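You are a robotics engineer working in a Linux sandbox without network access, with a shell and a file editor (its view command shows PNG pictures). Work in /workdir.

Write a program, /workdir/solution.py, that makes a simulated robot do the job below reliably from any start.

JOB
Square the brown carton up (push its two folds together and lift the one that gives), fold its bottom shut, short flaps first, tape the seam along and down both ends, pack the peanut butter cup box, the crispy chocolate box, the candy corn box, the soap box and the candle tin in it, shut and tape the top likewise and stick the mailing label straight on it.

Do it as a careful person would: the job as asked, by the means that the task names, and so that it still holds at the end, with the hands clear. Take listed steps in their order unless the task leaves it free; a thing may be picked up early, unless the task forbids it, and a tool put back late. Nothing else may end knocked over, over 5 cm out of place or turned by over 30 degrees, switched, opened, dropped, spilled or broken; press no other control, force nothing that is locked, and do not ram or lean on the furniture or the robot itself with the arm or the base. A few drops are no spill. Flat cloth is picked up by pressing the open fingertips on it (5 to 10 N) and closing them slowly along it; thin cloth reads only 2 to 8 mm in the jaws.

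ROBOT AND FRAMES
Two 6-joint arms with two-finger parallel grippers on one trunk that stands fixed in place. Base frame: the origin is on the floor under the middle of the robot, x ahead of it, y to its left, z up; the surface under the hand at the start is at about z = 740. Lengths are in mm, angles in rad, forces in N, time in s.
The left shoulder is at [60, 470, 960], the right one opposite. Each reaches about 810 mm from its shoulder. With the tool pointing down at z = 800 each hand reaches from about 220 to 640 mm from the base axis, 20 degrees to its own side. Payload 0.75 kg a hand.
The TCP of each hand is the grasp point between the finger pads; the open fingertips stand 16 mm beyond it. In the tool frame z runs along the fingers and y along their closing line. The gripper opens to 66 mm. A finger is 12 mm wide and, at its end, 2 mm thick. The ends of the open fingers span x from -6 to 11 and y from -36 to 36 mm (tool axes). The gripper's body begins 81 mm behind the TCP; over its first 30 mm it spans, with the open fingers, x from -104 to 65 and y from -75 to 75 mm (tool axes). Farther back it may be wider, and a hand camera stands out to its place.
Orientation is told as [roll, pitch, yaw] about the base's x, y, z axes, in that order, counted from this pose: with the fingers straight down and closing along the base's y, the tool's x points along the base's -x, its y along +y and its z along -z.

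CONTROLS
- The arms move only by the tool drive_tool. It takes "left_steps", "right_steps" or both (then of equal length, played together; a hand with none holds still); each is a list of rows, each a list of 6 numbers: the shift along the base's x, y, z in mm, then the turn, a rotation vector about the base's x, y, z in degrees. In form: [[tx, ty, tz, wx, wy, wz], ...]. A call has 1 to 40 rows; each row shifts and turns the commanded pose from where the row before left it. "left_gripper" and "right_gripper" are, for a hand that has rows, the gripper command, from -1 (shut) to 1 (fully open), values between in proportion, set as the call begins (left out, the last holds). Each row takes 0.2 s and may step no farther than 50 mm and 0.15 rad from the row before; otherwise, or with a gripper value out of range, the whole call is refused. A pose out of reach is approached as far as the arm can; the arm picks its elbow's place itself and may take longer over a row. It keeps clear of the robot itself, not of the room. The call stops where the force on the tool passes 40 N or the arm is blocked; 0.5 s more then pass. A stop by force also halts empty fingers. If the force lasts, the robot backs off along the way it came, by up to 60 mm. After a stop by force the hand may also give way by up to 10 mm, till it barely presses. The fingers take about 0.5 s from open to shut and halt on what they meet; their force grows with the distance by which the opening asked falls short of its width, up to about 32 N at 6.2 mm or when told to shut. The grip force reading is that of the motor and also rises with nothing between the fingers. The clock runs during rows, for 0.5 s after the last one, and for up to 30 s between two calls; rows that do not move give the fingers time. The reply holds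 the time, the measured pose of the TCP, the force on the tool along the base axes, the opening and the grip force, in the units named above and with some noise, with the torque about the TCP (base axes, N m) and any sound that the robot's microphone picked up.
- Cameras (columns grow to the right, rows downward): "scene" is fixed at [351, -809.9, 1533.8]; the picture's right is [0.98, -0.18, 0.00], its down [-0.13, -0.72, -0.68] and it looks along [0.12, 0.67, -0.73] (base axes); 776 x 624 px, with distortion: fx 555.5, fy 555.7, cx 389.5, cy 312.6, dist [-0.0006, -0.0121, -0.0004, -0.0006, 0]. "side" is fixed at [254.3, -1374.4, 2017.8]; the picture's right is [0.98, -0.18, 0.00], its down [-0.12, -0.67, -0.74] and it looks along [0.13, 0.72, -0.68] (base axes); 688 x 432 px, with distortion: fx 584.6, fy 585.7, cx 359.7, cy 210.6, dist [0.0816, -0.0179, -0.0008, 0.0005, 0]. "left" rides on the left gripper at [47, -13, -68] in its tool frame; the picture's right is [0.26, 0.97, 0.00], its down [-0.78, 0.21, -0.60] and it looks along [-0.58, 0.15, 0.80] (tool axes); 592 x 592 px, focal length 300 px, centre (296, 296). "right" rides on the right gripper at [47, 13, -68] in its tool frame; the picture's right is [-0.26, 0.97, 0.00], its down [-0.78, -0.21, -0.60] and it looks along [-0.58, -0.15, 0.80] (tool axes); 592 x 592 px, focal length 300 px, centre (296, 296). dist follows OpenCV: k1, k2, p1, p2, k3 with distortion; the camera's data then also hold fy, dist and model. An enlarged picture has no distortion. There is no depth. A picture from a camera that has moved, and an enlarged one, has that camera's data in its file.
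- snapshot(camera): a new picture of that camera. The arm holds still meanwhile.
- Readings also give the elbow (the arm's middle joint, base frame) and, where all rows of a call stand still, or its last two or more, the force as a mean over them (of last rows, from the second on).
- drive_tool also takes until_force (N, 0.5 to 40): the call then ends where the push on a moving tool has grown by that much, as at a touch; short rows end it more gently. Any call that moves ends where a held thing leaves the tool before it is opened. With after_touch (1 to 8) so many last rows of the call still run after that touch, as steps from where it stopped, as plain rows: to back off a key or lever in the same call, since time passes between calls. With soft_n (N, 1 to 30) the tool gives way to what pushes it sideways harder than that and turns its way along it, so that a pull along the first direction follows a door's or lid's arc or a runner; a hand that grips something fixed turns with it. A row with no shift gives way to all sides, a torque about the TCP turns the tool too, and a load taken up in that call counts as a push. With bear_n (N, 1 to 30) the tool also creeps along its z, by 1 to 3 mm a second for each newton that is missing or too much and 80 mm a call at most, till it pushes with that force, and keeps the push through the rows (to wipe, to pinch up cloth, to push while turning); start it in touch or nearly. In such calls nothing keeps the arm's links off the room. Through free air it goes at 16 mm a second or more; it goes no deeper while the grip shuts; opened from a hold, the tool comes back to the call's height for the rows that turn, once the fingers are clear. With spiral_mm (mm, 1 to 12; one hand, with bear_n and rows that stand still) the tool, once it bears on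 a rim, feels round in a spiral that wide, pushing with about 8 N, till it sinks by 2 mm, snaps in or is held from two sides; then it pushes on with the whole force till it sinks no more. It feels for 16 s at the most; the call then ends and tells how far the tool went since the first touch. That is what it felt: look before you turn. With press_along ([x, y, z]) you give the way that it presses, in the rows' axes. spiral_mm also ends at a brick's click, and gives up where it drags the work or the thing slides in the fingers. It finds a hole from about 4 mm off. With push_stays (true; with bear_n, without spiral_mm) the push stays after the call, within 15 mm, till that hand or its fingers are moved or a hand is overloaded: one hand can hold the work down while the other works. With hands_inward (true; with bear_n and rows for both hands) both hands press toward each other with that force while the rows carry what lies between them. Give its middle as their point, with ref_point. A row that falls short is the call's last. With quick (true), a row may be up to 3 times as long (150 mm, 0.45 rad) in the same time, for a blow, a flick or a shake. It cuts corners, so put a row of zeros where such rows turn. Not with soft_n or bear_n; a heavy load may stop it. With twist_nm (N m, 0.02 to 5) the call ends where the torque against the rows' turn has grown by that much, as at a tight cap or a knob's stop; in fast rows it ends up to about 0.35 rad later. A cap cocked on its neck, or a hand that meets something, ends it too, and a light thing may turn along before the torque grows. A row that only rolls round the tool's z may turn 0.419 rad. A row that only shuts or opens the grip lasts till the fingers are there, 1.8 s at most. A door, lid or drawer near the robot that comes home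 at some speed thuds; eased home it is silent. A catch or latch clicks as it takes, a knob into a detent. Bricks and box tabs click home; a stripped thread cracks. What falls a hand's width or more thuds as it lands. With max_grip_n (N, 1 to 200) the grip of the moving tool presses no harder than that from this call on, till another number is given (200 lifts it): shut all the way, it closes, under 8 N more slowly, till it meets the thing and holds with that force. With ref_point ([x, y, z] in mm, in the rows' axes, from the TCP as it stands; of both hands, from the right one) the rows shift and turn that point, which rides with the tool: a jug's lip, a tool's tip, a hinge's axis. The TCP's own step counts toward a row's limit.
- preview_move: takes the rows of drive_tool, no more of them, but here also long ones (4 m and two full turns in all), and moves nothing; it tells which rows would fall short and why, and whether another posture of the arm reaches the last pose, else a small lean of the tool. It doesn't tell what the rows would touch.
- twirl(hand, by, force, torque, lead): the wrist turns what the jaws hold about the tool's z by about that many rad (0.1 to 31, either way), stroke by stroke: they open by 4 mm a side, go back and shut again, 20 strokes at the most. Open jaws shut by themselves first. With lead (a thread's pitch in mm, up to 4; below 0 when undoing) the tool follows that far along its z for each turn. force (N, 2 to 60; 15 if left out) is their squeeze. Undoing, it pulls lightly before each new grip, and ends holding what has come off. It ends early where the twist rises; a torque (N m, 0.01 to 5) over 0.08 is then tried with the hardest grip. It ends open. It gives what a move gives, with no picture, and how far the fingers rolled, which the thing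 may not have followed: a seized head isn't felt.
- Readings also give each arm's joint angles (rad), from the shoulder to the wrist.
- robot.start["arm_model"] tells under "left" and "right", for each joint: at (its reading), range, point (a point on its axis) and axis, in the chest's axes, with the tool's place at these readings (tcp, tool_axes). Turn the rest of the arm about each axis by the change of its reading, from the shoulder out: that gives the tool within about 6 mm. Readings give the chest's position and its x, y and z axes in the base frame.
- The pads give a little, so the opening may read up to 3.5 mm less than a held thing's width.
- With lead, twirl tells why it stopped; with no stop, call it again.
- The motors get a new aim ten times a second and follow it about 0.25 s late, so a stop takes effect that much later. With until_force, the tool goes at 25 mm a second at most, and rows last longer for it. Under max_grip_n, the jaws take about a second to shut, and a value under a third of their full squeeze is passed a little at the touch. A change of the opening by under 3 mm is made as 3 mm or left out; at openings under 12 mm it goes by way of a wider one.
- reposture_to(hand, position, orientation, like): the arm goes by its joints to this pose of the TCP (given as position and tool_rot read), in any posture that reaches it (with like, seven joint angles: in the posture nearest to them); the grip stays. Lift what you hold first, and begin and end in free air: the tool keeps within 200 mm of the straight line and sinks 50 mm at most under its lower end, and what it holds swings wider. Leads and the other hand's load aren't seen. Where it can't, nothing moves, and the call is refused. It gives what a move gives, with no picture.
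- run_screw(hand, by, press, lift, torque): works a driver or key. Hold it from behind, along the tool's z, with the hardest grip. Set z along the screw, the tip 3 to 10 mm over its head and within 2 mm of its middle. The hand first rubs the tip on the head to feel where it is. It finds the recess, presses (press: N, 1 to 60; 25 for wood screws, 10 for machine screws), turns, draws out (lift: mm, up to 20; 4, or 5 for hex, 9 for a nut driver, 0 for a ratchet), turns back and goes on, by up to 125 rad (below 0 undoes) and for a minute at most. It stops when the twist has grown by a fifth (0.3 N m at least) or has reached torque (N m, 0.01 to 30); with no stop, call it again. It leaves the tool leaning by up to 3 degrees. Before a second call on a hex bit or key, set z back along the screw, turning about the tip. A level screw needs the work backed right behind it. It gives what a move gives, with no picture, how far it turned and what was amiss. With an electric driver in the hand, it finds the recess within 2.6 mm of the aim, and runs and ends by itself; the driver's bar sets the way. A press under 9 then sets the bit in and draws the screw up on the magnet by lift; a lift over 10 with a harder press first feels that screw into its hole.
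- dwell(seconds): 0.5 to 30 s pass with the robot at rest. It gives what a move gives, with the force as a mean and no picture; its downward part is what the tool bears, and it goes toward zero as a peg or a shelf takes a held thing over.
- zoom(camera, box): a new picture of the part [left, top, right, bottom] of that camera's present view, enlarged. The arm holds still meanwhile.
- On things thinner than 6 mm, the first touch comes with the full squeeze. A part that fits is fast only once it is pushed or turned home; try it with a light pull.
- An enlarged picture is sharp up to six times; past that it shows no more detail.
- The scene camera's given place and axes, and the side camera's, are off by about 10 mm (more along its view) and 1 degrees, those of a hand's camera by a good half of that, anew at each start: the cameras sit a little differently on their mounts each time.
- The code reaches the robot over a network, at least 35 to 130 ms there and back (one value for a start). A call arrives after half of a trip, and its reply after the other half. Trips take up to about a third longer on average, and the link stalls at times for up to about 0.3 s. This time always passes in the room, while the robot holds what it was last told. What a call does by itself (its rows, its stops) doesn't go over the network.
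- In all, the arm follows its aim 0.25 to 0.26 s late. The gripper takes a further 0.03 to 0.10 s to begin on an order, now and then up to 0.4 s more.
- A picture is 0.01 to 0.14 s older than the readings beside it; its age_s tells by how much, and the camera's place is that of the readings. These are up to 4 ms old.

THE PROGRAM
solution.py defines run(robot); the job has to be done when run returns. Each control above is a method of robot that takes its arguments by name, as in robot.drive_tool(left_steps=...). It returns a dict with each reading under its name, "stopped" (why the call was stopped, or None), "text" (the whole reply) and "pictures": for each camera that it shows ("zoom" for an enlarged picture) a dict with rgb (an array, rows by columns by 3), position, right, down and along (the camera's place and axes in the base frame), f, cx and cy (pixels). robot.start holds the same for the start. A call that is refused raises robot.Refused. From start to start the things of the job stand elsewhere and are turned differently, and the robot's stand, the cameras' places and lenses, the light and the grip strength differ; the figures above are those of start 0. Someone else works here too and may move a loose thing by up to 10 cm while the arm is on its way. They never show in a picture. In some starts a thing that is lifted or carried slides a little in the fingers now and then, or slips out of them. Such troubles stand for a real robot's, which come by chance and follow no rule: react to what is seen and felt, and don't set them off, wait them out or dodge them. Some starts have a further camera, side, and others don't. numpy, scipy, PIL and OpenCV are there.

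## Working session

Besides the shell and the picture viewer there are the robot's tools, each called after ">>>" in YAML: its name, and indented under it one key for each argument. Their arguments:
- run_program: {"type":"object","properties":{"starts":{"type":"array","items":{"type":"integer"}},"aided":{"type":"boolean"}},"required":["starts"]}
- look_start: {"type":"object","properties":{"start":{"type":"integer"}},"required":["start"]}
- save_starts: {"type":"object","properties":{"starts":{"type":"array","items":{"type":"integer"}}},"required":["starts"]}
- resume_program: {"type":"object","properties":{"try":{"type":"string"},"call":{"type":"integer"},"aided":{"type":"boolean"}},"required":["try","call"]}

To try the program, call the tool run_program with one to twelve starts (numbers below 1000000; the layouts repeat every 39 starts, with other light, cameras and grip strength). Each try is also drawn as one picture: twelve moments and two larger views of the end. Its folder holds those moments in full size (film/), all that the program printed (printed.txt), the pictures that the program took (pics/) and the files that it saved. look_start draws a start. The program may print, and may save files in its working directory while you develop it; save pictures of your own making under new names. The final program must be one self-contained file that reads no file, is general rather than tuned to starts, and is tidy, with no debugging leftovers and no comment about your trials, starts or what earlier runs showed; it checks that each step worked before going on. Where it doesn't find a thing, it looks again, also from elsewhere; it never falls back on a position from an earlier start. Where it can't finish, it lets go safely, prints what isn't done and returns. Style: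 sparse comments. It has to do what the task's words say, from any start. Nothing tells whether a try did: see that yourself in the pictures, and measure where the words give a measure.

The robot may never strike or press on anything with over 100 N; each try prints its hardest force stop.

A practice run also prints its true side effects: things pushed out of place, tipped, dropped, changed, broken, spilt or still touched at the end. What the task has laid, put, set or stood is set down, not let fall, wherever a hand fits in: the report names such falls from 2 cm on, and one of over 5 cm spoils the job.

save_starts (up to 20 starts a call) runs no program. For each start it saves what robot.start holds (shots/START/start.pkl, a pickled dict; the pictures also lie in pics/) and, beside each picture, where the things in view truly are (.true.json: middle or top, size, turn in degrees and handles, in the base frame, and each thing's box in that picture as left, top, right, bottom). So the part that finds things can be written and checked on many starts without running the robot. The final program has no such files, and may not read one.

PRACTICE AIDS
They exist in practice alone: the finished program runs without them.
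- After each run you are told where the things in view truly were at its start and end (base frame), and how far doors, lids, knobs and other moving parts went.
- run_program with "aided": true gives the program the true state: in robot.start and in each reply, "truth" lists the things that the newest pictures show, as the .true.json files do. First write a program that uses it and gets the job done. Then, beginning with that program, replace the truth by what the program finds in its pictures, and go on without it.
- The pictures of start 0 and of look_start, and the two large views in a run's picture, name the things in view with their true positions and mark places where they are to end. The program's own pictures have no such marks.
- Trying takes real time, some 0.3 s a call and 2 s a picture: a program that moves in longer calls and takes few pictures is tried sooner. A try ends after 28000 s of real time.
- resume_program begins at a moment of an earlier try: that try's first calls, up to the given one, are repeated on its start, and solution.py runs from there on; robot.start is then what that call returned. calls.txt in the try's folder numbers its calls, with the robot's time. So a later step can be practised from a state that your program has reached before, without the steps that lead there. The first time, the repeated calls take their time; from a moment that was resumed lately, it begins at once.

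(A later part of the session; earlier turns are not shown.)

```bash
cd /workdir && cat src/a_geometry.py src/b_rig.py
```

```text
"""Squares, tapes, packs and labels the carton with both arms. Lengths in mm, angles in degrees (joints in rad)."""
import collections
import itertools

import cv2
import numpy as np
from scipy.optimize import least_squares
from scipy.spatial.transform import Rotation


class Trouble(Exception):
    """A step did not work."""


# ---------------------------------------------------------------- geometry

X, Y, Z = np.eye(3)
ZERO = np.zeros(3)
HANDS = ('left', 'right')
SIDE = {'left': 1, 'right': -1}
DOWN, FORWARD = np.diag([-1.0, 1.0, -1.0]), np.diag([1.0, -1.0, -1.0])
norm = np.linalg.norm


def vec(*values):
    return np.array(values, float)


def unit(v):
    return np.asarray(v, float) / norm(v)


def sin(degrees):
    return np.sin(np.radians(degrees))


def cos(degrees):
    return np.cos(np.radians(degrees))


def wrap(degrees, period=360):
    return (degrees + period / 2) % period - period / 2


def cross(a, b):
    return np.array([a[1] * b[2] - a[2] * b[1], a[2] * b[0] - a[0] * b[2], a[0] * b[1] - a[1] * b[0]])


def from_rotvec(w):
    return cv2.Rodrigues(np.asarray(w, float))[0]


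def to_rotvec(R):
    return Rotation.from_matrix(R).as_rotvec()


def rot(axis, degrees):
    return from_rotvec(unit(axis) * np.radians(degrees))


def aim(z, x=None, y=None):
    """Tool axes with the fingers along z and the x or y axis as near as can be to the one given."""
    z = unit(z)
    y = unit(cross(z, x) if y is None else y - z * (y @ z))
    return np.column_stack([cross(y, z), y, z])


def steps(first, last, size):
    return np.linspace(first, last, max(1, int(np.ceil(abs(last - first) / size))) + 1)


class Pose:
    """Place and axes of the TCP, with the force that the hand is to exert."""

    def __init__(self, p, R, F=ZERO):
        self.p, self.R, self.F = np.asarray(p, float), R, np.asarray(F, float)

    def __add__(self, shift):
        return Pose(self.p + shift, self.R, self.F)

    def at(self, point):
        return self.p + self.R @ point

    def back(self, distance):
        return Pose(self.p - distance * self.R[:, 2], self.R)


TIP = vec(4, 0, 16)


def placed(p, R, F=ZERO, point=TIP):
    """The pose that puts a point of the tool at p."""
    return Pose(p - R @ point, R, F)


# ---------------------------------------------------------------- arm model

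SHOULDER = {h: vec(60, 470 * SIDE[h], 960) for h in HANDS}
MIRROR = {'left': vec(-1, 1, 1, -1, 1, -1), 'right': np.ones(6)}
LOWEST = vec(-3.054, -1.815, 0.035, -3.054, -1.833, -3.054)
HIGHEST = vec(3.054, 1.222, 3.107, 3.054, 2.199, 3.054)
UPPER_ARM, FOREARM, WRIST, REACH = vec(60, 0, 300), 300, 200, 590
STIFFNESS = vec(70, 300, 230, 60, 100, 8) * 1e3
FRICTION = vec(3, 1.5, 5.5, 3.5, 4.3, 3.5) / 1e3
GEAR_LOSS = vec(0.3, 0.6, 0.6, 0.3, 0.3, 0.3)
SAG = vec(0, 39, 19, 86, 20, 0) / 1e6


def chain(hand, q):
    """TCP, tool axes, and a point and the direction of each joint's axis."""
    q = q * MIRROR[hand]
    frames = [np.eye(3)]
    for axis, angle in zip((Z, Y, Y, Z, Y, Z), q):
        frames.append(frames[-1] @ from_rotvec(axis * angle))
    shoulder = SHOULDER[hand]
    elbow = shoulder + frames[2] @ UPPER_ARM
    wrist = elbow + FOREARM * frames[3][:, 2]
    axes = np.array([frame[:, k] for frame, k in zip(frames[1:], (2, 1, 1, 2, 1, 2))]) * MIRROR[hand][:, None]
    return wrist + WRIST * frames[6][:, 2], frames[6], np.array([shoulder, shoulder, elbow, wrist, wrist, wrist]), axes


def forward(hand, q):
    return Pose(*chain(hand, q)[:2])


def stretch(hand, pose):
    return norm(pose.at(-WRIST * Z) - SHOULDER[hand])


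def inverse(hand, pose, near=None):
    """Joint angles, in the wrist posture nearest to the given ones; out of reach the arm is straight."""
    w = pose.at(-WRIST * Z) - SHOULDER[hand]
    upper = norm(UPPER_ARM)
    d = np.clip(norm(w), 60, upper + FOREARM - 0.5)
    slope = np.arctan2(np.hypot(w[0], w[1]), w[2])
    q1 = np.arctan2(w[1], w[0])
    q2 = slope - np.arccos((upper ** 2 + d * d - FOREARM ** 2) / (2 * upper * d)) - np.arctan2(*UPPER_ARM[::2])
    q3 = slope + np.arccos((FOREARM ** 2 + d * d - upper ** 2) / (2 * FOREARM * d)) - q2
    M = (from_rotvec(Z * q1) @ from_rotvec(Y * (q2 + q3))).T @ pose.R
    postures = [MIRROR[hand] * vec(q1, q2, q3, np.arctan2(s * M[1, 2], s * M[0, 2]),
                                   s * np.arccos(np.clip(M[2, 2], -1, 1)), np.arctan2(s * M[2, 1], -s * M[2, 0]))
                for s in (1, -1)]
    if near is None:
        return postures[0]
    for q in postures:
        q[3::2] += 2 * np.pi * np.round((near - q)[3::2] / (2 * np.pi))
    return min(postures, key=lambda q: np.abs(q - near).sum())


def joint_room(q):
    return min((q - LOWEST).min(), (HIGHEST - q).min())


def deflection(hand, q, loads):
    """How far the soft joints give under the arm's own weight and under (force, tool point) loads."""
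    p, R, points, axes = chain(hand, q)
    weights = np.array([points[3]] * 3 + [p - 100 * R[:, 2]] * 3)
    total = -SAG * np.cross(axes, weights - points)[:, 2]
    for force, point in loads:
        total += np.cross(axes, p + R @ point - points) @ force / STIFFNESS
    return total


def shoulder_moment(hand, q, loads=()):
    """The weight that the shoulder has to lift, in kg m."""
    p, R, points, axes = chain(hand, q)
    masses = [(1.16, points[2]), (0.55, points[3]), (1.12, p - 100 * R[:, 2])]
    masses += [(-force[2] / 9.81, p + R @ point) for force, point in loads]
    return sum(mass * cross(point - points[1], -Z) @ axes[1] for mass, point in masses) / 1000


# ---------------------------------------------------------------- motion

class Arm:
    """Turns true poses into commands, allowing for the joints' offsets, softness and friction."""

    def __init__(self, hand, reply):
        self.hand = hand
        self.offsets, self.mount_error = np.zeros(6), np.zeros(6)
        self.point, self.loads = TIP, []
        self.read(reply)
        self.restart()

    def read(self, reply):
        self.angles = np.delete(reply[self.hand + '_joint angles'], 2)
        self.opening = reply[self.hand + '_opening']
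        self.reading = Pose(reply[self.hand + '_position'],
                            Rotation.from_euler('xyz', reply[self.hand + '_tool_rot']).as_matrix() @ DOWN)

    def restart(self):
        self.sent, self.goal, self.q = self.reading, self.pose, self.angles + self.offsets
        self.lead, self.trim = np.zeros(6), ZERO

    @property
    def pose(self):
        return forward(self.hand, self.angles + self.offsets)

    @property
    def tip(self):
        return self.pose.at(self.point)

    @property
    def error(self):
        return self.goal.at(self.point) - self.tip

    def command(self, goal, q):
        give = deflection(self.hand, q, self.loads + [(-goal.F, self.point)])
        friction = self.lead * (FRICTION + GEAR_LOSS * np.abs(give))
        return forward(self.hand, q - give + friction - self.offsets)

    def row(self, goal):
        q = inverse(self.hand, goal + self.trim, self.q)
        if joint_room(q) < -0.05 or stretch(self.hand, goal) > REACH + 16:
            raise Trouble(f'the {self.hand} hand cannot reach {goal.p.round()}')
        self.lead = np.where(np.abs(q - self.q) > 0.0015, np.sign(q - self.q), self.lead)
        self.goal, self.q = goal, q
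        command = self.command(goal, q)
        row = np.r_[command.p - self.sent.p, np.degrees(to_rotvec(command.R @ self.sent.R.T))]
        row /= max(1, norm(row[:3]) / 49.5, norm(row[3:]) / 8.5)
        row = np.r_[row[:3].round(1), row[3:].round(2)]
        self.sent = Pose(self.sent.p + row[:3], from_rotvec(np.radians(row[3:])) @ self.sent.R)
        return row.tolist()

    def between(self, a, b, share):
        R = from_rotvec(to_rotvec(b.R @ a.R.T) * share) @ a.R
        start = a.at(self.point)
        return placed(start + (b.at(self.point) - start) * share, R, a.F + (b.F - a.F) * share, self.point)


def by_hand(make):
    return {h: make(h) for h in HANDS}


class Rig:
    def __init__(self, robot):
        self.robot = robot
        self.arms = by_hand(lambda h: Arm(h, robot.start))
        self.heard = ''

    def call(self, control, **arguments):
        reply = getattr(self.robot, control)(**arguments)
        if control != 'snapshot':
            for arm in self.arms.values():
                arm.read(reply)
            self.heard += reply.get('heard') or ''
        return reply

    def drive(self, paths, **options):
        rows = {h + '_steps': [self.arms[h].row(goal) for goal in path] for h, path in paths.items()}
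        stopped = self.call('drive_tool', **rows, **options)['stopped']
        if stopped:
            for h in paths:
                self.arms[h].restart()
            raise Trouble(stopped)

    def move(self, ways, speed=28, turn=6, **options):
        """Straight lines through the poses given for each hand; speed and turn are per row."""
        ways = {h: [self.arms[h].goal] + (way if isinstance(way, list) else [way]) for h, way in ways.items()}
        paths = {h: [] for h in ways}
        for i in range(1, max(map(len, ways.values()))):
            legs = {h: (way[min(i, len(way)) - 1], way[min(i, len(way) - 1)]) for h, way in ways.items()}
            count = int(np.ceil(max(max(norm(b.p - a.p) / speed, norm(b.F - a.F) / 2.5, 0.1,
                                        np.degrees(norm(to_rotvec(b.R @ a.R.T))) / turn) for a, b in legs.values())))
            for h, leg in legs.items():
                paths[h] += [self.arms[h].between(*leg, (k + 1) / count) for k in range(count)]
        for i in range(0, max(map(len, paths.values())), 40):
            self.drive({h: path[i:i + 40] for h, path in paths.items()}, **options)

    def swing(self, goals, turn=7.5, **options):
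        """A move by the joints, into the usual wrist posture."""
        spans = {h: (self.arms[h].q, inverse(h, goal)) for h, goal in goals.items()}
        shares = steps(0, 1, 0.08 / max(np.abs(b - a).max() + 1e-6 for a, b in spans.values()))[1:]
        for h in goals:
            self.arms[h].trim = ZERO
        self.move({h: [forward(h, a + (b - a) * s) for s in shares] for h, (a, b) in spans.items()}, 42, turn, **options)

    def reposture(self, hand, goal, near=None):
        arm = self.arms[hand]
        q = inverse(hand, goal, near)
        arm.lead, arm.trim = np.zeros(6), ZERO
        command = arm.command(goal, q)
        position, angles = command.p.round(1), Rotation.from_matrix(command.R @ DOWN).as_euler('xyz').round(4)
        reply = self.call('reposture_to', hand=hand, position=position.tolist(), orientation=angles.tolist(),
                          like=np.insert(q - arm.offsets, 2, 0).round(3).tolist())
        arm.goal, arm.q = goal, inverse(hand, goal, arm.angles)
        arm.sent = Pose(position, Rotation.from_euler('xyz', angles).as_matrix() @ DOWN)
        if reply['stopped']:
            arm.restart()
            raise Trouble(reply['stopped'])

    def correct(self, hand, axes=np.eye(3), gain=0.7):
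        """Takes a part of the present error along the given axes into the coming rows."""
        arm, axes = self.arms[hand], np.reshape(axes, (-1, 3))
        arm.trim = np.clip(arm.trim + gain * axes.T @ (axes @ arm.error), -20, 20)

    def settle(self, hands, tolerance=2.0, axes=np.eye(3)):
        for _ in range(3):
            off = [h for h in hands if norm(np.reshape(axes, (-1, 3)) @ self.arms[h].error) > tolerance]
            if not off:
                return
            for h in off:
                self.correct(h, axes)
            self.drive({h: [self.arms[h].goal] for h in off})

    def shift(self, shifts, **options):
        self.move({h: Pose(self.arms[h].goal.p + shift, self.arms[h].goal.R) for h, shift in shifts.items()}, **options)

    def grip(self, hands, opening, rows=2, **options):
        orders = {h + '_gripper': min(1.0, opening / 33 - 1) for h in hands}
        self.drive({h: [self.arms[h].goal] * rows for h in hands}, **orders, **options)

    def wait(self, seconds):
        self.call('dwell', seconds=seconds)
```

```bash
cd /workdir && cat src/c1_things.py src/c2_vision.py src/d_paths.py
```

```text
# ---------------------------------------------------------------- the things

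TABLE, BOARD = 740, 746
PLATFORM_EDGE, PLATFORM_TOP = 182, 833
TOOL_BOARD, TREAT_BOARD = (165, 140), (160, 100)
HALF_N, HALF_T, HALF_DEPTH, SKIN, FLAP = 86.5, 121.5, 50.5, 2, 86
FOOTPRINT = (HALF_N + SKIN, HALF_T + SKIN)
RIM = {'bottom up': 927, 'upright': 843}
HEIGHT = {'flat': 760, 'tube': 917, 'bottom up': 1013, 'on its side': 917, 'upright': 929}
LYING_Z = 828.5
GUN_Z, ROLLER, ROLL, ROLL_AT = 775, 12.5, 54, vec(-109, 58, 0)
LABEL, LABEL_Z = (114, 76), 821

Treat = collections.namedtuple('Treat', 'name length width height hue n t base offset lean')
TREATS = [Treat('peanut butter cup box', 110, 52, 28, 170, -33, 32, 0, 0, 0),
          Treat('crispy chocolate box', 105, 50, 26, 95, 33, 42, 0, 0, 0),
          Treat('candy corn box', 85, 50, 30, 46, 33, 42, 26, 0, 0),
          Treat('soap box', 75, 50, 30, 270, -33, 70, 28, 17, 0),
          Treat('candle tin', 54, 54, 36, 20, -33, 0, 28, 0, 8)]


class Place:
    """A spot on the table with a heading. The carton's axes are n (across the seam), t (along it) and z."""

    def __init__(self, x, y, yaw):
        self.c, self.yaw, self.R = vec(x, y, 0), yaw, rot(Z, yaw)
        self.n, self.t = self.R[:, 0], self.R[:, 1]

    def __repr__(self):
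        return f'({self.c[0]:.1f}, {self.c[1]:.1f}) turned {self.yaw:.1f}'

    @property
    def values(self):
        return vec(*self.c[:2], self.yaw)

    def at(self, n=0, t=0, z=0):
        return self.c + self.R @ vec(n, t, z)

    def world(self, points):
        return self.c + points @ self.R.T

    def local(self, points):
        return (points - self.c) @ self.R

    def moved(self, n=0, t=0, turn=0):
        return Place(*self.at(n, t)[:2], self.yaw + turn)

    def toward(self, other, share):
        return Place(*(self.values + (other.values - self.values) * share))

    def near(self, other, distance, turn):
        return norm(self.c - other.c) <= distance and abs(wrap(self.yaw - other.yaw)) <= turn

    def tip(self, p, R, F=ZERO, point=TIP):
        return placed(self.at(*p), self.R @ R, self.R @ F, point)

    def corners(self, half):
        return self.world(vec([1, 1, 0], [-1, 1, 0], [-1, -1, 0], [1, -1, 0]) * vec(*half, 0))

    def gap(self, half, points):
        """How far the points lie outside the rectangle that is centred here; below zero inside."""
        d = np.abs(self.local(points)[..., :2]) - half
        return norm(np.maximum(d, 0), axis=-1) + np.minimum(d.max(-1), 0)


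def apart(a, half_a, b, half_b):
    """The gap between two rectangles."""
    return max((np.abs(p.local(q.at())[:2]) - half_p - np.abs(p.R.T @ q.R)[:2, :2] @ half_q).max()
               for p, half_p, q, half_q in ((a, half_a, b, half_b), (b, half_b, a, half_a)))


# ---------------------------------------------------------------- cameras

MOUNT_AT = by_hand(lambda h: vec(47.55, -12.6 * SIDE[h], -67.77))
MOUNT_AXES = by_hand(lambda h: Rotation.from_matrix([[0.2561 * SIDE[h], -0.7757, -0.5768],
                                                     [0.9666, 0.2055 * SIDE[h], 0.1528 * SIDE[h]],
                                                     [0, -0.5967, 0.8025]]).as_matrix())


class View:
    """A picture of a hand's camera, with the joint angles at which it was taken."""

    def __init__(self, arm, picture):
        self.hand, self.rgb, self.opening = arm.hand, picture['rgb'], arm.opening
        self.f, self.middle = picture['f'], vec(picture['cx'], picture['cy']) - 0.5
        axes = Rotation.from_matrix(np.column_stack([picture[k] for k in ('right', 'down', 'along')])).as_matrix()
        tool = placed(vec(*picture['position']), axes @ MOUNT_AXES[self.hand].T, point=MOUNT_AT[self.hand])
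        self.angles = inverse(self.hand, tool, arm.angles)
        self.adjust(arm.offsets, arm.mount_error)

    def adjust(self, offsets, mount_error):
        self.tool = forward(self.hand, self.angles + offsets)
        self.C = self.tool.at(MOUNT_AT[self.hand] + mount_error[:3])
        self.R = self.tool.R @ from_rotvec(mount_error[3:]) @ MOUNT_AXES[self.hand]

    def project(self, points):
        local = (points - self.C) @ self.R
        return local[..., :2] / np.maximum(local[..., 2:], 1e-3) * self.f + self.middle

    def rays(self, pixels):
        """Directions in the camera's own axes."""
        d = (np.asarray(pixels, float) - self.middle) / self.f
        d = np.concatenate([d, np.ones(d.shape[:-1] + (1,))], -1)
        return d / norm(d, axis=-1, keepdims=True)

    def on_level(self, pixels, z):
        d = self.rays(pixels) @ self.R.T
        return self.C + d * ((z - self.C[2]) / d[..., 2:])


def matches(views):
    """Pairs of views and of rays that show the same point."""
    sift, found, rows = cv2.SIFT_create(1200, contrastThreshold=0.02), [], []
    for view in views:
        bright = np.median([other.rgb.max(2) for other in views if other.hand == view.hand], axis=0)
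        mask = cv2.erode((bright > 0.5 * np.percentile(bright, 75)).astype(np.uint8), np.ones((11, 11)))
        points, looks = sift.detectAndCompute(cv2.cvtColor(view.rgb, cv2.COLOR_RGB2GRAY), mask)
        found.append((view.rays([point.pt for point in points]), looks))
    for (i, (rays_a, a)), (j, (rays_b, b)) in itertools.combinations(enumerate(found), 2):
        rows += [np.r_[i, j, rays_a[best.queryIdx], rays_b[best.trainIdx]]
                 for best, second in cv2.BFMatcher().knnMatch(a, b, k=2) if best.distance < 0.7 * second.distance]
    rows = np.array(rows)
    return rows[:, 0].astype(int), rows[:, 1].astype(int), rows[:, 2:5], rows[:, 5:]


def calibration(views):
    """For each hand, the offsets of the joints and the error of the camera's mount that make the views agree."""
    i, j, rays_a, rays_b = matches(views)
    spread = np.r_[np.radians([1.5, 0.5, 0.5, 3, 1.5, 1.5]), 3, 3, 3, np.radians([0.4] * 3)]

    def unpack(x):
        return {h: np.split(part * spread, 2) for h, part in zip(HANDS, np.split(x, 2))}

    def misfit(x):
        for view in views:
            view.adjust(*unpack(x)[view.hand])
        C, R = np.array([view.C for view in views]), np.array([view.R for view in views])
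        a, b = np.einsum('nij,nj->ni', R[i], rays_a), np.einsum('nij,nj->ni', R[j], rays_b)
        normal_a, normal_b = np.cross(C[j] - C[i], a), np.cross(C[j] - C[i], b)
        return views[0].f * (normal_a * b).sum(1) / np.sqrt((normal_a ** 2 + normal_b ** 2).sum(1))

    x = np.zeros(24)
    for scale in (12, 6, 3, 1.5, 0.7, 0.4, 0.4):
        weight = 0.5 / scale / (1 + (misfit(x) / scale) ** 2)
        x = least_squares(lambda x: np.r_[misfit(x) * weight, x], x, max_nfev=6).x
    if (np.abs(misfit(x)) < 1).sum() < 200:
        raise Trouble('the pictures of the hands do not agree')
    return unpack(x)


# ---------------------------------------------------------------- poses

GRIPPER_BODY = vec([65, 0, -73], [65, 0, -96], [25, 75, -86], [25, -75, -86], [-113, 0, -140], [35, 0, -200])


def leaning(heading, lean, roll=0):
    """Fingers down, the wrist leaning toward a heading; unrolled, the hand's camera is on the low side."""
    return rot(Z, heading) @ rot(Y, lean) @ FORWARD @ rot(Z, roll)


def bearing(v):
    return np.degrees(np.arctan2(v[1], v[0]))


def strain(hand, pose, loads=()):
    """Above zero, the pose is near the end of what the arm can do; roughly in mm."""
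    q, body = inverse(hand, pose), pose.p + GRIPPER_BODY @ pose.R.T
    return max(stretch(hand, pose) - 575, 200 * (0.15 - joint_room(q)), 100 * (0.3 - q[4]),
               400 * (shoulder_moment(hand, q, loads) - 1.47),
               np.minimum(PLATFORM_EDGE - body[:, 0], PLATFORM_TOP - body[:, 2]).max() + 6)


def easiest(cost, choices):
    """The first choice that costs nothing, else the cheapest."""
    costs = []
    for choice in choices:
        costs.append(cost(choice))
        if costs[-1] <= 0:
            return choice
    return choices[int(np.argmin(costs))]


def reachable(hand, make, choices):
    return make(easiest(lambda choice: strain(hand, make(choice)), choices))


def both(make, values):
    return by_hand(lambda h: [make(h, value) for value in values])


def raised(hand, pose, z):
    """The pose lifted till the fingertips are at z, and drawn toward the shoulder where that is out of reach."""
    pose = Pose(pose.p + max(0, z - pose.at(TIP)[2]) * Z, pose.R)
    inward = (SHOULDER[hand] - pose.at(-WRIST * Z)) * (1, 1, 0)
    return pose + 1.15 * max(0, stretch(hand, pose) - 580) * unit(inward)


def watching(hand, target, heading, distance, height):
    """The pose that shows a target in the part of the picture that the fingers leave free."""
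    R = leaning(heading + 5 * SIDE[hand], np.degrees(np.arctan2(distance, height - target[2])) - 13)
    return placed(vec(*target[:2], height) + distance * rot(Z, heading) @ X, R, point=MOUNT_AT[hand])


def lookout(hand, place, top, turn=0):
    heading = bearing(SHOULDER[hand] - place.at()) + (turn - 12) * SIDE[hand]
    return watching(hand, place.at(z=(TABLE + top) / 2), heading, 250, max(1060, top + 165))


def station(hand, index):
    """Poses that show the whole table from differing postures."""
    x, y, z, about_x, about_y, about_z = [(400, 330, 1010, 0, 0, 0), (420, 400, 960, -28, 12, -35),
                                          (430, 190, 970, -25, -18, -10), (350, 260, 1050, 18, -10, -55),
                                          (470, 250, 950, 10, 15, 25), (400, 150, 1030, -35, -5, -60)][index]
    s = SIDE[hand]
    return Pose(vec(x, s * y, z), rot(Z, s * about_z) @ from_rotvec(np.radians([s * about_x, about_y, 0])) @ DOWN)


def on_flat(hand, flat, above=0, force=0):
    return flat.tip((0, 110 * SIDE[hand], 752 + above), leaning(90 * SIDE[hand], 33), -force * Z)


def beside_fold(hand, flat, t, z):
    return flat.tip((0, SIDE[hand] * t, z), leaning(90 * SIDE[hand], 20 if hand == 'left' else 12))


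def raising(hand, flat, angle):
    """The right hand lifts its fold to that angle, while the left keeps the carton from sliding."""
    if hand == 'left':
        radius = np.interp(angle, [40, 70], [0, 24])
        p = 0, 203 + radius * (0.15 - cos(angle)), 742 + radius * sin(angle)
        return flat.tip(p, leaning(90, np.interp(angle, [40, 80], [20, 44])))
    radius, inset = 158, np.interp(angle, [0, 30, 60], [0, 4, 7])
    p = 0, -35 - radius * cos(angle) - inset * sin(angle), 745 + radius * sin(angle) - inset * cos(angle)
    return flat.tip(p, leaning(-90, np.interp(angle, [10, 45, 135], [12, 40, 45])))


def on_back_wall(tube, angle, above=0, force=0):
    return tube.tip((0, -35 - 173 * cos(angle), 744 + 173 * sin(angle) + above), leaning(90, 38), -force * Z)


PINCHES = [(30, 25, 0), (24, 25, 0), (18, 25, 0), (12, 25, 0), (7, 25, 0), (7, 12, 4), (7, 0, 8)]


def pinching(hand, box, depth, style, angle=0, lift=0, out=0):
    """On the near short flaps of the lying carton, tipped up by that angle; it reaches depth beyond its middle."""
    tilt, height, splay = style
    R, bend = box.R @ rot(Y, angle), rot(Z, -splay * SIDE[hand] * angle / 90)
    centre = box.at(z=TABLE + depth * sin(angle) + (HALF_N + SKIN) * cos(angle) + lift)
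    axes = R @ bend @ leaning(180, 90 - tilt)
    return placed(centre + R @ (vec(-47, HALF_T * SIDE[hand], height) - 36 * bend @ X) - out * axes[:, 2], axes)


def clamping(hand, box, angle=0, lift=0, out=0, force=0):
    """On the end walls of the carton that stands bottom up, tipped away from the robot by that angle."""
    s, R = SIDE[hand], box.R @ rot(Y, angle)
    centre = box.at(z=TABLE + (HALF_DEPTH + FLAP) * cos(angle) + (HALF_N + SKIN) * sin(angle) + lift)
    return placed(centre + R @ vec(-55, s * (HALF_T + SKIN + out), 9), R @ leaning(90 * s, 90), R @ (-s * force * Y))


def on_short_flap(hand, box, rim, angle, out=0, across=0, lean=None):
    s, radius = SIDE[hand], 52
    normal = vec(0, s * cos(angle), sin(angle))
    p = vec(across, s * (HALF_T - radius * sin(angle)), rim - 4 + radius * cos(angle)) + (4 + out) * normal
    force = 0 if out else np.interp(angle, [0, 15, 90, 150], [0, 1.5, 3, 3.5])
    return box.tip(p, leaning(90 * s, lean or min(45, 154 - angle), 180), -force * normal)


def on_long_flap(hand, box, rim, angle, out=0, press=0):
    s = SIDE[hand]

    def make(heading, angle=90):
        normal = vec(s * cos(angle), 0, sin(angle))
        p = vec(s * (HALF_N - 62 * sin(angle)), 18 * s, rim + 62 * cos(angle)) + (3 + out) * normal
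        force = press + (0 if out else np.interp(angle, [0, 15, 90], [0, 1.5, 3.5]))
        return box.tip(p, leaning(heading, 47), -force * normal)
    headings = range(70, 125, 5) if hand == 'left' else range(-150, -180, -5)
    return make(easiest(lambda heading: max(strain(hand, make(heading, a)) for a in (0, 90)), headings), angle)


def caging(hand, box, rim, out=0, above=0):
    """The open fingers on either side of the corner that is nearest to the hand's shoulder."""
    s = SIDE[hand]

    def make(choice):
        angle, lean = choice
        middle = vec(HALF_N + SKIN - 33 * sin(angle), HALF_T + SKIN - 33 * cos(angle))
        p = s * (middle + (out + 6) * vec(cos(angle), sin(angle)))
        return box.tip((*p, rim - 20 + above), leaning(angle + 90 - 90 * s, lean))
    return reachable(hand, make, [(45, 15), (50, 22), (55, 29), (60, 36), (65, 43), (68, 50)])


def straddling(box, rim, above=0, force=0):
    return box.tip((0, 70, rim + SKIN + above), leaning(90, 30), -force * Z)


def steadying(box, rim, above=0, force=0):
    def make(choice):
        return box.tip((60, choice[0], rim + SKIN + above), leaning(choice[1], 40), -force * Z)
    return reachable('left', make, [(-30, 15), (-30, 30), (-20, 45), (-10, 55), (0, 60)])


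class Grasp:
    """Where the tape gun is in the right hand: its roller and its axes, in tool axes."""
    ON_HANDLE = Pose(vec(-184, 33, -9), rot(Y, -38) @ DOWN @ rot(Z, 180))

    def __init__(self, pivot=8, slide=ZERO):
        self.pivot, self.slide = pivot, slide
        self.R = rot(Y, pivot) @ self.ON_HANDLE.R.T
        self.roller = slide - self.R @ self.ON_HANDLE.p
        self.loads = [(-4.5 * Z, self.roller + self.R @ vec(-112, 45, 0))]

    def rolling(self, box, t, z, lean, force=ZERO):
        """The roller in the seam's plane, the handle leaning ahead."""
        gun = rot(X, -lean) @ np.column_stack([-Z, -Y, -X])
        return box.tip((0, t, z), gun @ self.R.T, force, self.roller)

    def lying(self, gun, above=0):
        return gun.tip((0, 0, GUN_Z + above), self.R.T, point=self.roller)


def holding(treat, base, R, lean):
    """On a treat whose underside has its middle at base."""
    return placed(base + R @ vec(-treat.offset, 0, treat.height - 16), R @ leaning(0, lean))


def stowing(treat, box, t, z):
    """The treat is rolled, so that the gripper's body stays in the middle of the opening."""
    s, roll = np.sign(treat.n), 18
    base = box.at(treat.n + 2 * s, t, z + treat.width / 2 * sin(roll))
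    return holding(treat, base, box.R @ rot(Y, -roll * s) @ rot(Z, 90), treat.lean)


def holding_label(place, z, back=0, rise=0):
    """The label's near third between the fingertips, bent up by 30 degrees; place and z are those of the flat label."""
    return place.tip((-40 - back, 0, z + 12 + rise), rot(Y, 30) @ rot(Z, -40) @ aim(X, x=Y))


def patting(place, z, along, above=0, force=0):
    return place.tip((along, 0, z + above), leaning(0, 30), -force * Z)
```

```bash
cd /workdir && cat src/e_plan.py
```

```text
# ---------------------------------------------------------------- where to work

def best_place(wishes, start):
    """The place near the given one at which the wishes, each above zero where unmet, are met best."""
    def misfit(x):
        return np.r_[np.maximum(wishes(Place(*x)), 0), 0.04 * (x - start.values) * (1, 1, 3)]

    def slopes(x):
        here = misfit(x)
        return np.column_stack([misfit(x + step) - here for step in np.eye(3)])
    return Place(*least_squares(misfit, start.values, slopes, x_scale=(3, 3, 1), max_nfev=14, xtol=1e-3).x)


def strains(poses):
    return [strain(h, pose) for h in HANDS for pose in poses[h]]


def pinch_style(spot, depth):
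    return easiest(lambda style: max(strain(h, pinching(h, spot, depth, style, 90, 12)) for h in HANDS), PINCHES)


def tape_track(top):
    """The roller's t, z and the handle's lean: up the first end, along the seam and down the other end."""
    wall, z = HALF_T + SKIN + ROLLER, top + ROLLER
    return ([(-wall, top - drop, -28) for drop in (46, 33, 20, 7)],
            [(t, z, np.interp(t, [-112, -55, 116], [-4, 15, 42])) for t in (-112, -85, -55, -20, 15, 50, 80, 116)],
            [(wall, top - drop, 44) for drop in (8, 21, 35, 48)])


class Bench:
    """What is known of the table and of the things on it."""

    def __init__(self, edge, boards, gun, label, treats):
        self.edge, self.boards, self.gun, self.label, self.treats = edge, boards, gun, label, treats

    def treat_outlines(self, but=None):
        return [(place, (t.length / 2, t.width / 2)) for t, place in self.treats.items() if t is not but]

    def crowding(self, place, half, overhang, margin=12):
        corners = place.corners(half)
        others = self.boards + self.treat_outlines() + [(self.gun.moved(-141, 50), (153, 62))]
        return [2 * excess for excess in [-overhang - self.edge.local(corners)[:, 0].min(),
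                                          max(margin - apart(place, half, *other) for other in others)]]

    def room_to_stand(self, box, overhang):
        return self.crowding(box, FOOTPRINT, overhang) + [2 * (PLATFORM_EDGE + 8 - box.corners(FOOTPRINT)[:, 0].min())]

    def room_to_pinch(self, box, depth, spot):
        style = pinch_style(spot, depth)
        corners = box.corners((HALF_DEPTH + FLAP, HALF_T))
        return [PLATFORM_EDGE + 8 - corners[:, 0].min()] + strains(
            both(lambda h, out: pinching(h, box, depth, style, out=out), (0, 60)))

    def room_to_fold(self, box, rim):
        return (strains(both(lambda h, angle: on_short_flap(h, box, rim, angle), (0, 150)))
                + strains(both(lambda h, angle: on_long_flap(h, box, rim, angle), (0,)))
                + strains(both(lambda h, out: caging(h, box, rim, out), (0,))))

    def room_to_set_down(self, box, depth):
        style = pinch_style(box, depth)
        return strains(both(lambda h, out: pinching(h, box, depth, style, 90, 12, out), (0,)))

    def middle(self, yaw=0):
        return Place(max(385, self.edge.at(110)[0]), 0, yaw)

    def spot_for_flat(self, flat, spot):
        def wishes(flat):
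            left_hand = flat.moved(0, 227), (50, 22)
            return (self.crowding(flat, (137, 205), 70, 3)
                    + [ROLL - flat.moved(0, -229).gap((52, 24), self.gun.at(*ROLL_AT))]
                    + [max([-apart(*left_hand, *other) for other in self.treat_outlines()], default=0)]
                    + strains(both(lambda h, angle: raising(h, flat, angle), (0, 84)))
                    + [strain('left', on_back_wall(flat.moved(0, 85), 81))]
                    + self.room_to_pinch(flat.moved(0, 85), HALF_DEPTH + FLAP, spot))
        return best_place(wishes, flat) if max(wishes(flat)) > 4 else flat

    def spot_for_bottom(self):
        return best_place(lambda box: self.room_to_stand(box, -8) + self.room_to_fold(box, RIM['bottom up'])
                          + self.room_to_set_down(box, HALF_DEPTH + FLAP), self.middle())

    def spot_for_taping(self, now, rim):
        grasp, (first_end, seam, second_end) = Grasp(), tape_track(rim + SKIN)
        track = [(-175, *first_end[0][1:]), first_end[-1], seam[0], seam[2], seam[-1], second_end[-1]]

        def wishes(box):
            return (self.room_to_stand(box, 25 if rim > 900 else 50) + self.room_to_stand(now.toward(box, 0.6), 55)
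                    + [1.5 * strain('right', grasp.rolling(box, *point), grasp.loads) for point in track]
                    + [strain('left', straddling(box, rim)), strain('left', steadying(box, rim))]
                    + strains(both(lambda h, out: caging(h, box, rim, out), (0,))))
        return best_place(wishes, self.middle(54))

    def spot_for_lying(self, spot):
        def wishes(box):
            return (self.crowding(box, (HALF_DEPTH + SKIN, HALF_T), 10) + self.crowding(box.moved(-43), (94, 124), 110)
                    + self.room_to_pinch(box, HALF_DEPTH + SKIN, spot)
                    + strains(both(lambda h, out: clamping(h, box, 90, out=out), (0,))))
        return best_place(wishes, Place(max(425, spot.c[0]), spot.c[1], 0))

    def spot_for_packing(self):
        def wishes(box):
            return (self.room_to_stand(box, 25) + self.room_to_fold(box, RIM['upright'])
                    + self.room_to_set_down(box, HALF_DEPTH + SKIN)
                    + [strain('left', stowing(treat, box, 42, 940)) for treat in TREATS[:2]])
        return best_place(wishes, self.middle())

    def spot_for_treat(self, treat, box):
        """A free and level place within easy reach of the left hand."""
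        def cost(place):
            half = (treat.length / 2 + 5, 62)
            own = (treat.length / 2, treat.width / 2)
            return max([5 - self.edge.local(place.corners(own))[:, 0].min(), 40 - apart(place, half, box, FOOTPRINT)]
                       + [-apart(place, half, *other) for other in self.treat_outlines(but=treat)]
                       + [min(4 - apart(place, own, *board), 4 + board[0].gap(board[1], place.corners(own)).max())
                          for board in self.boards])
        start = self.treats[treat]
        places = [Place(x, y, bearing(SHOULDER['left'] - vec(x, y, 0)))
                  for x in range(300, 600, 15) for y in range(200, 620, 15)
                  if norm(SHOULDER['left'][:2] - (x, y)) < 540]
        return easiest(cost, sorted(places, key=lambda place: norm(place.c - start.c)))

    def level(self, place):
        return BOARD if any(board.gap(half, place.at()) < 0 for board, half in self.boards) else TABLE
```

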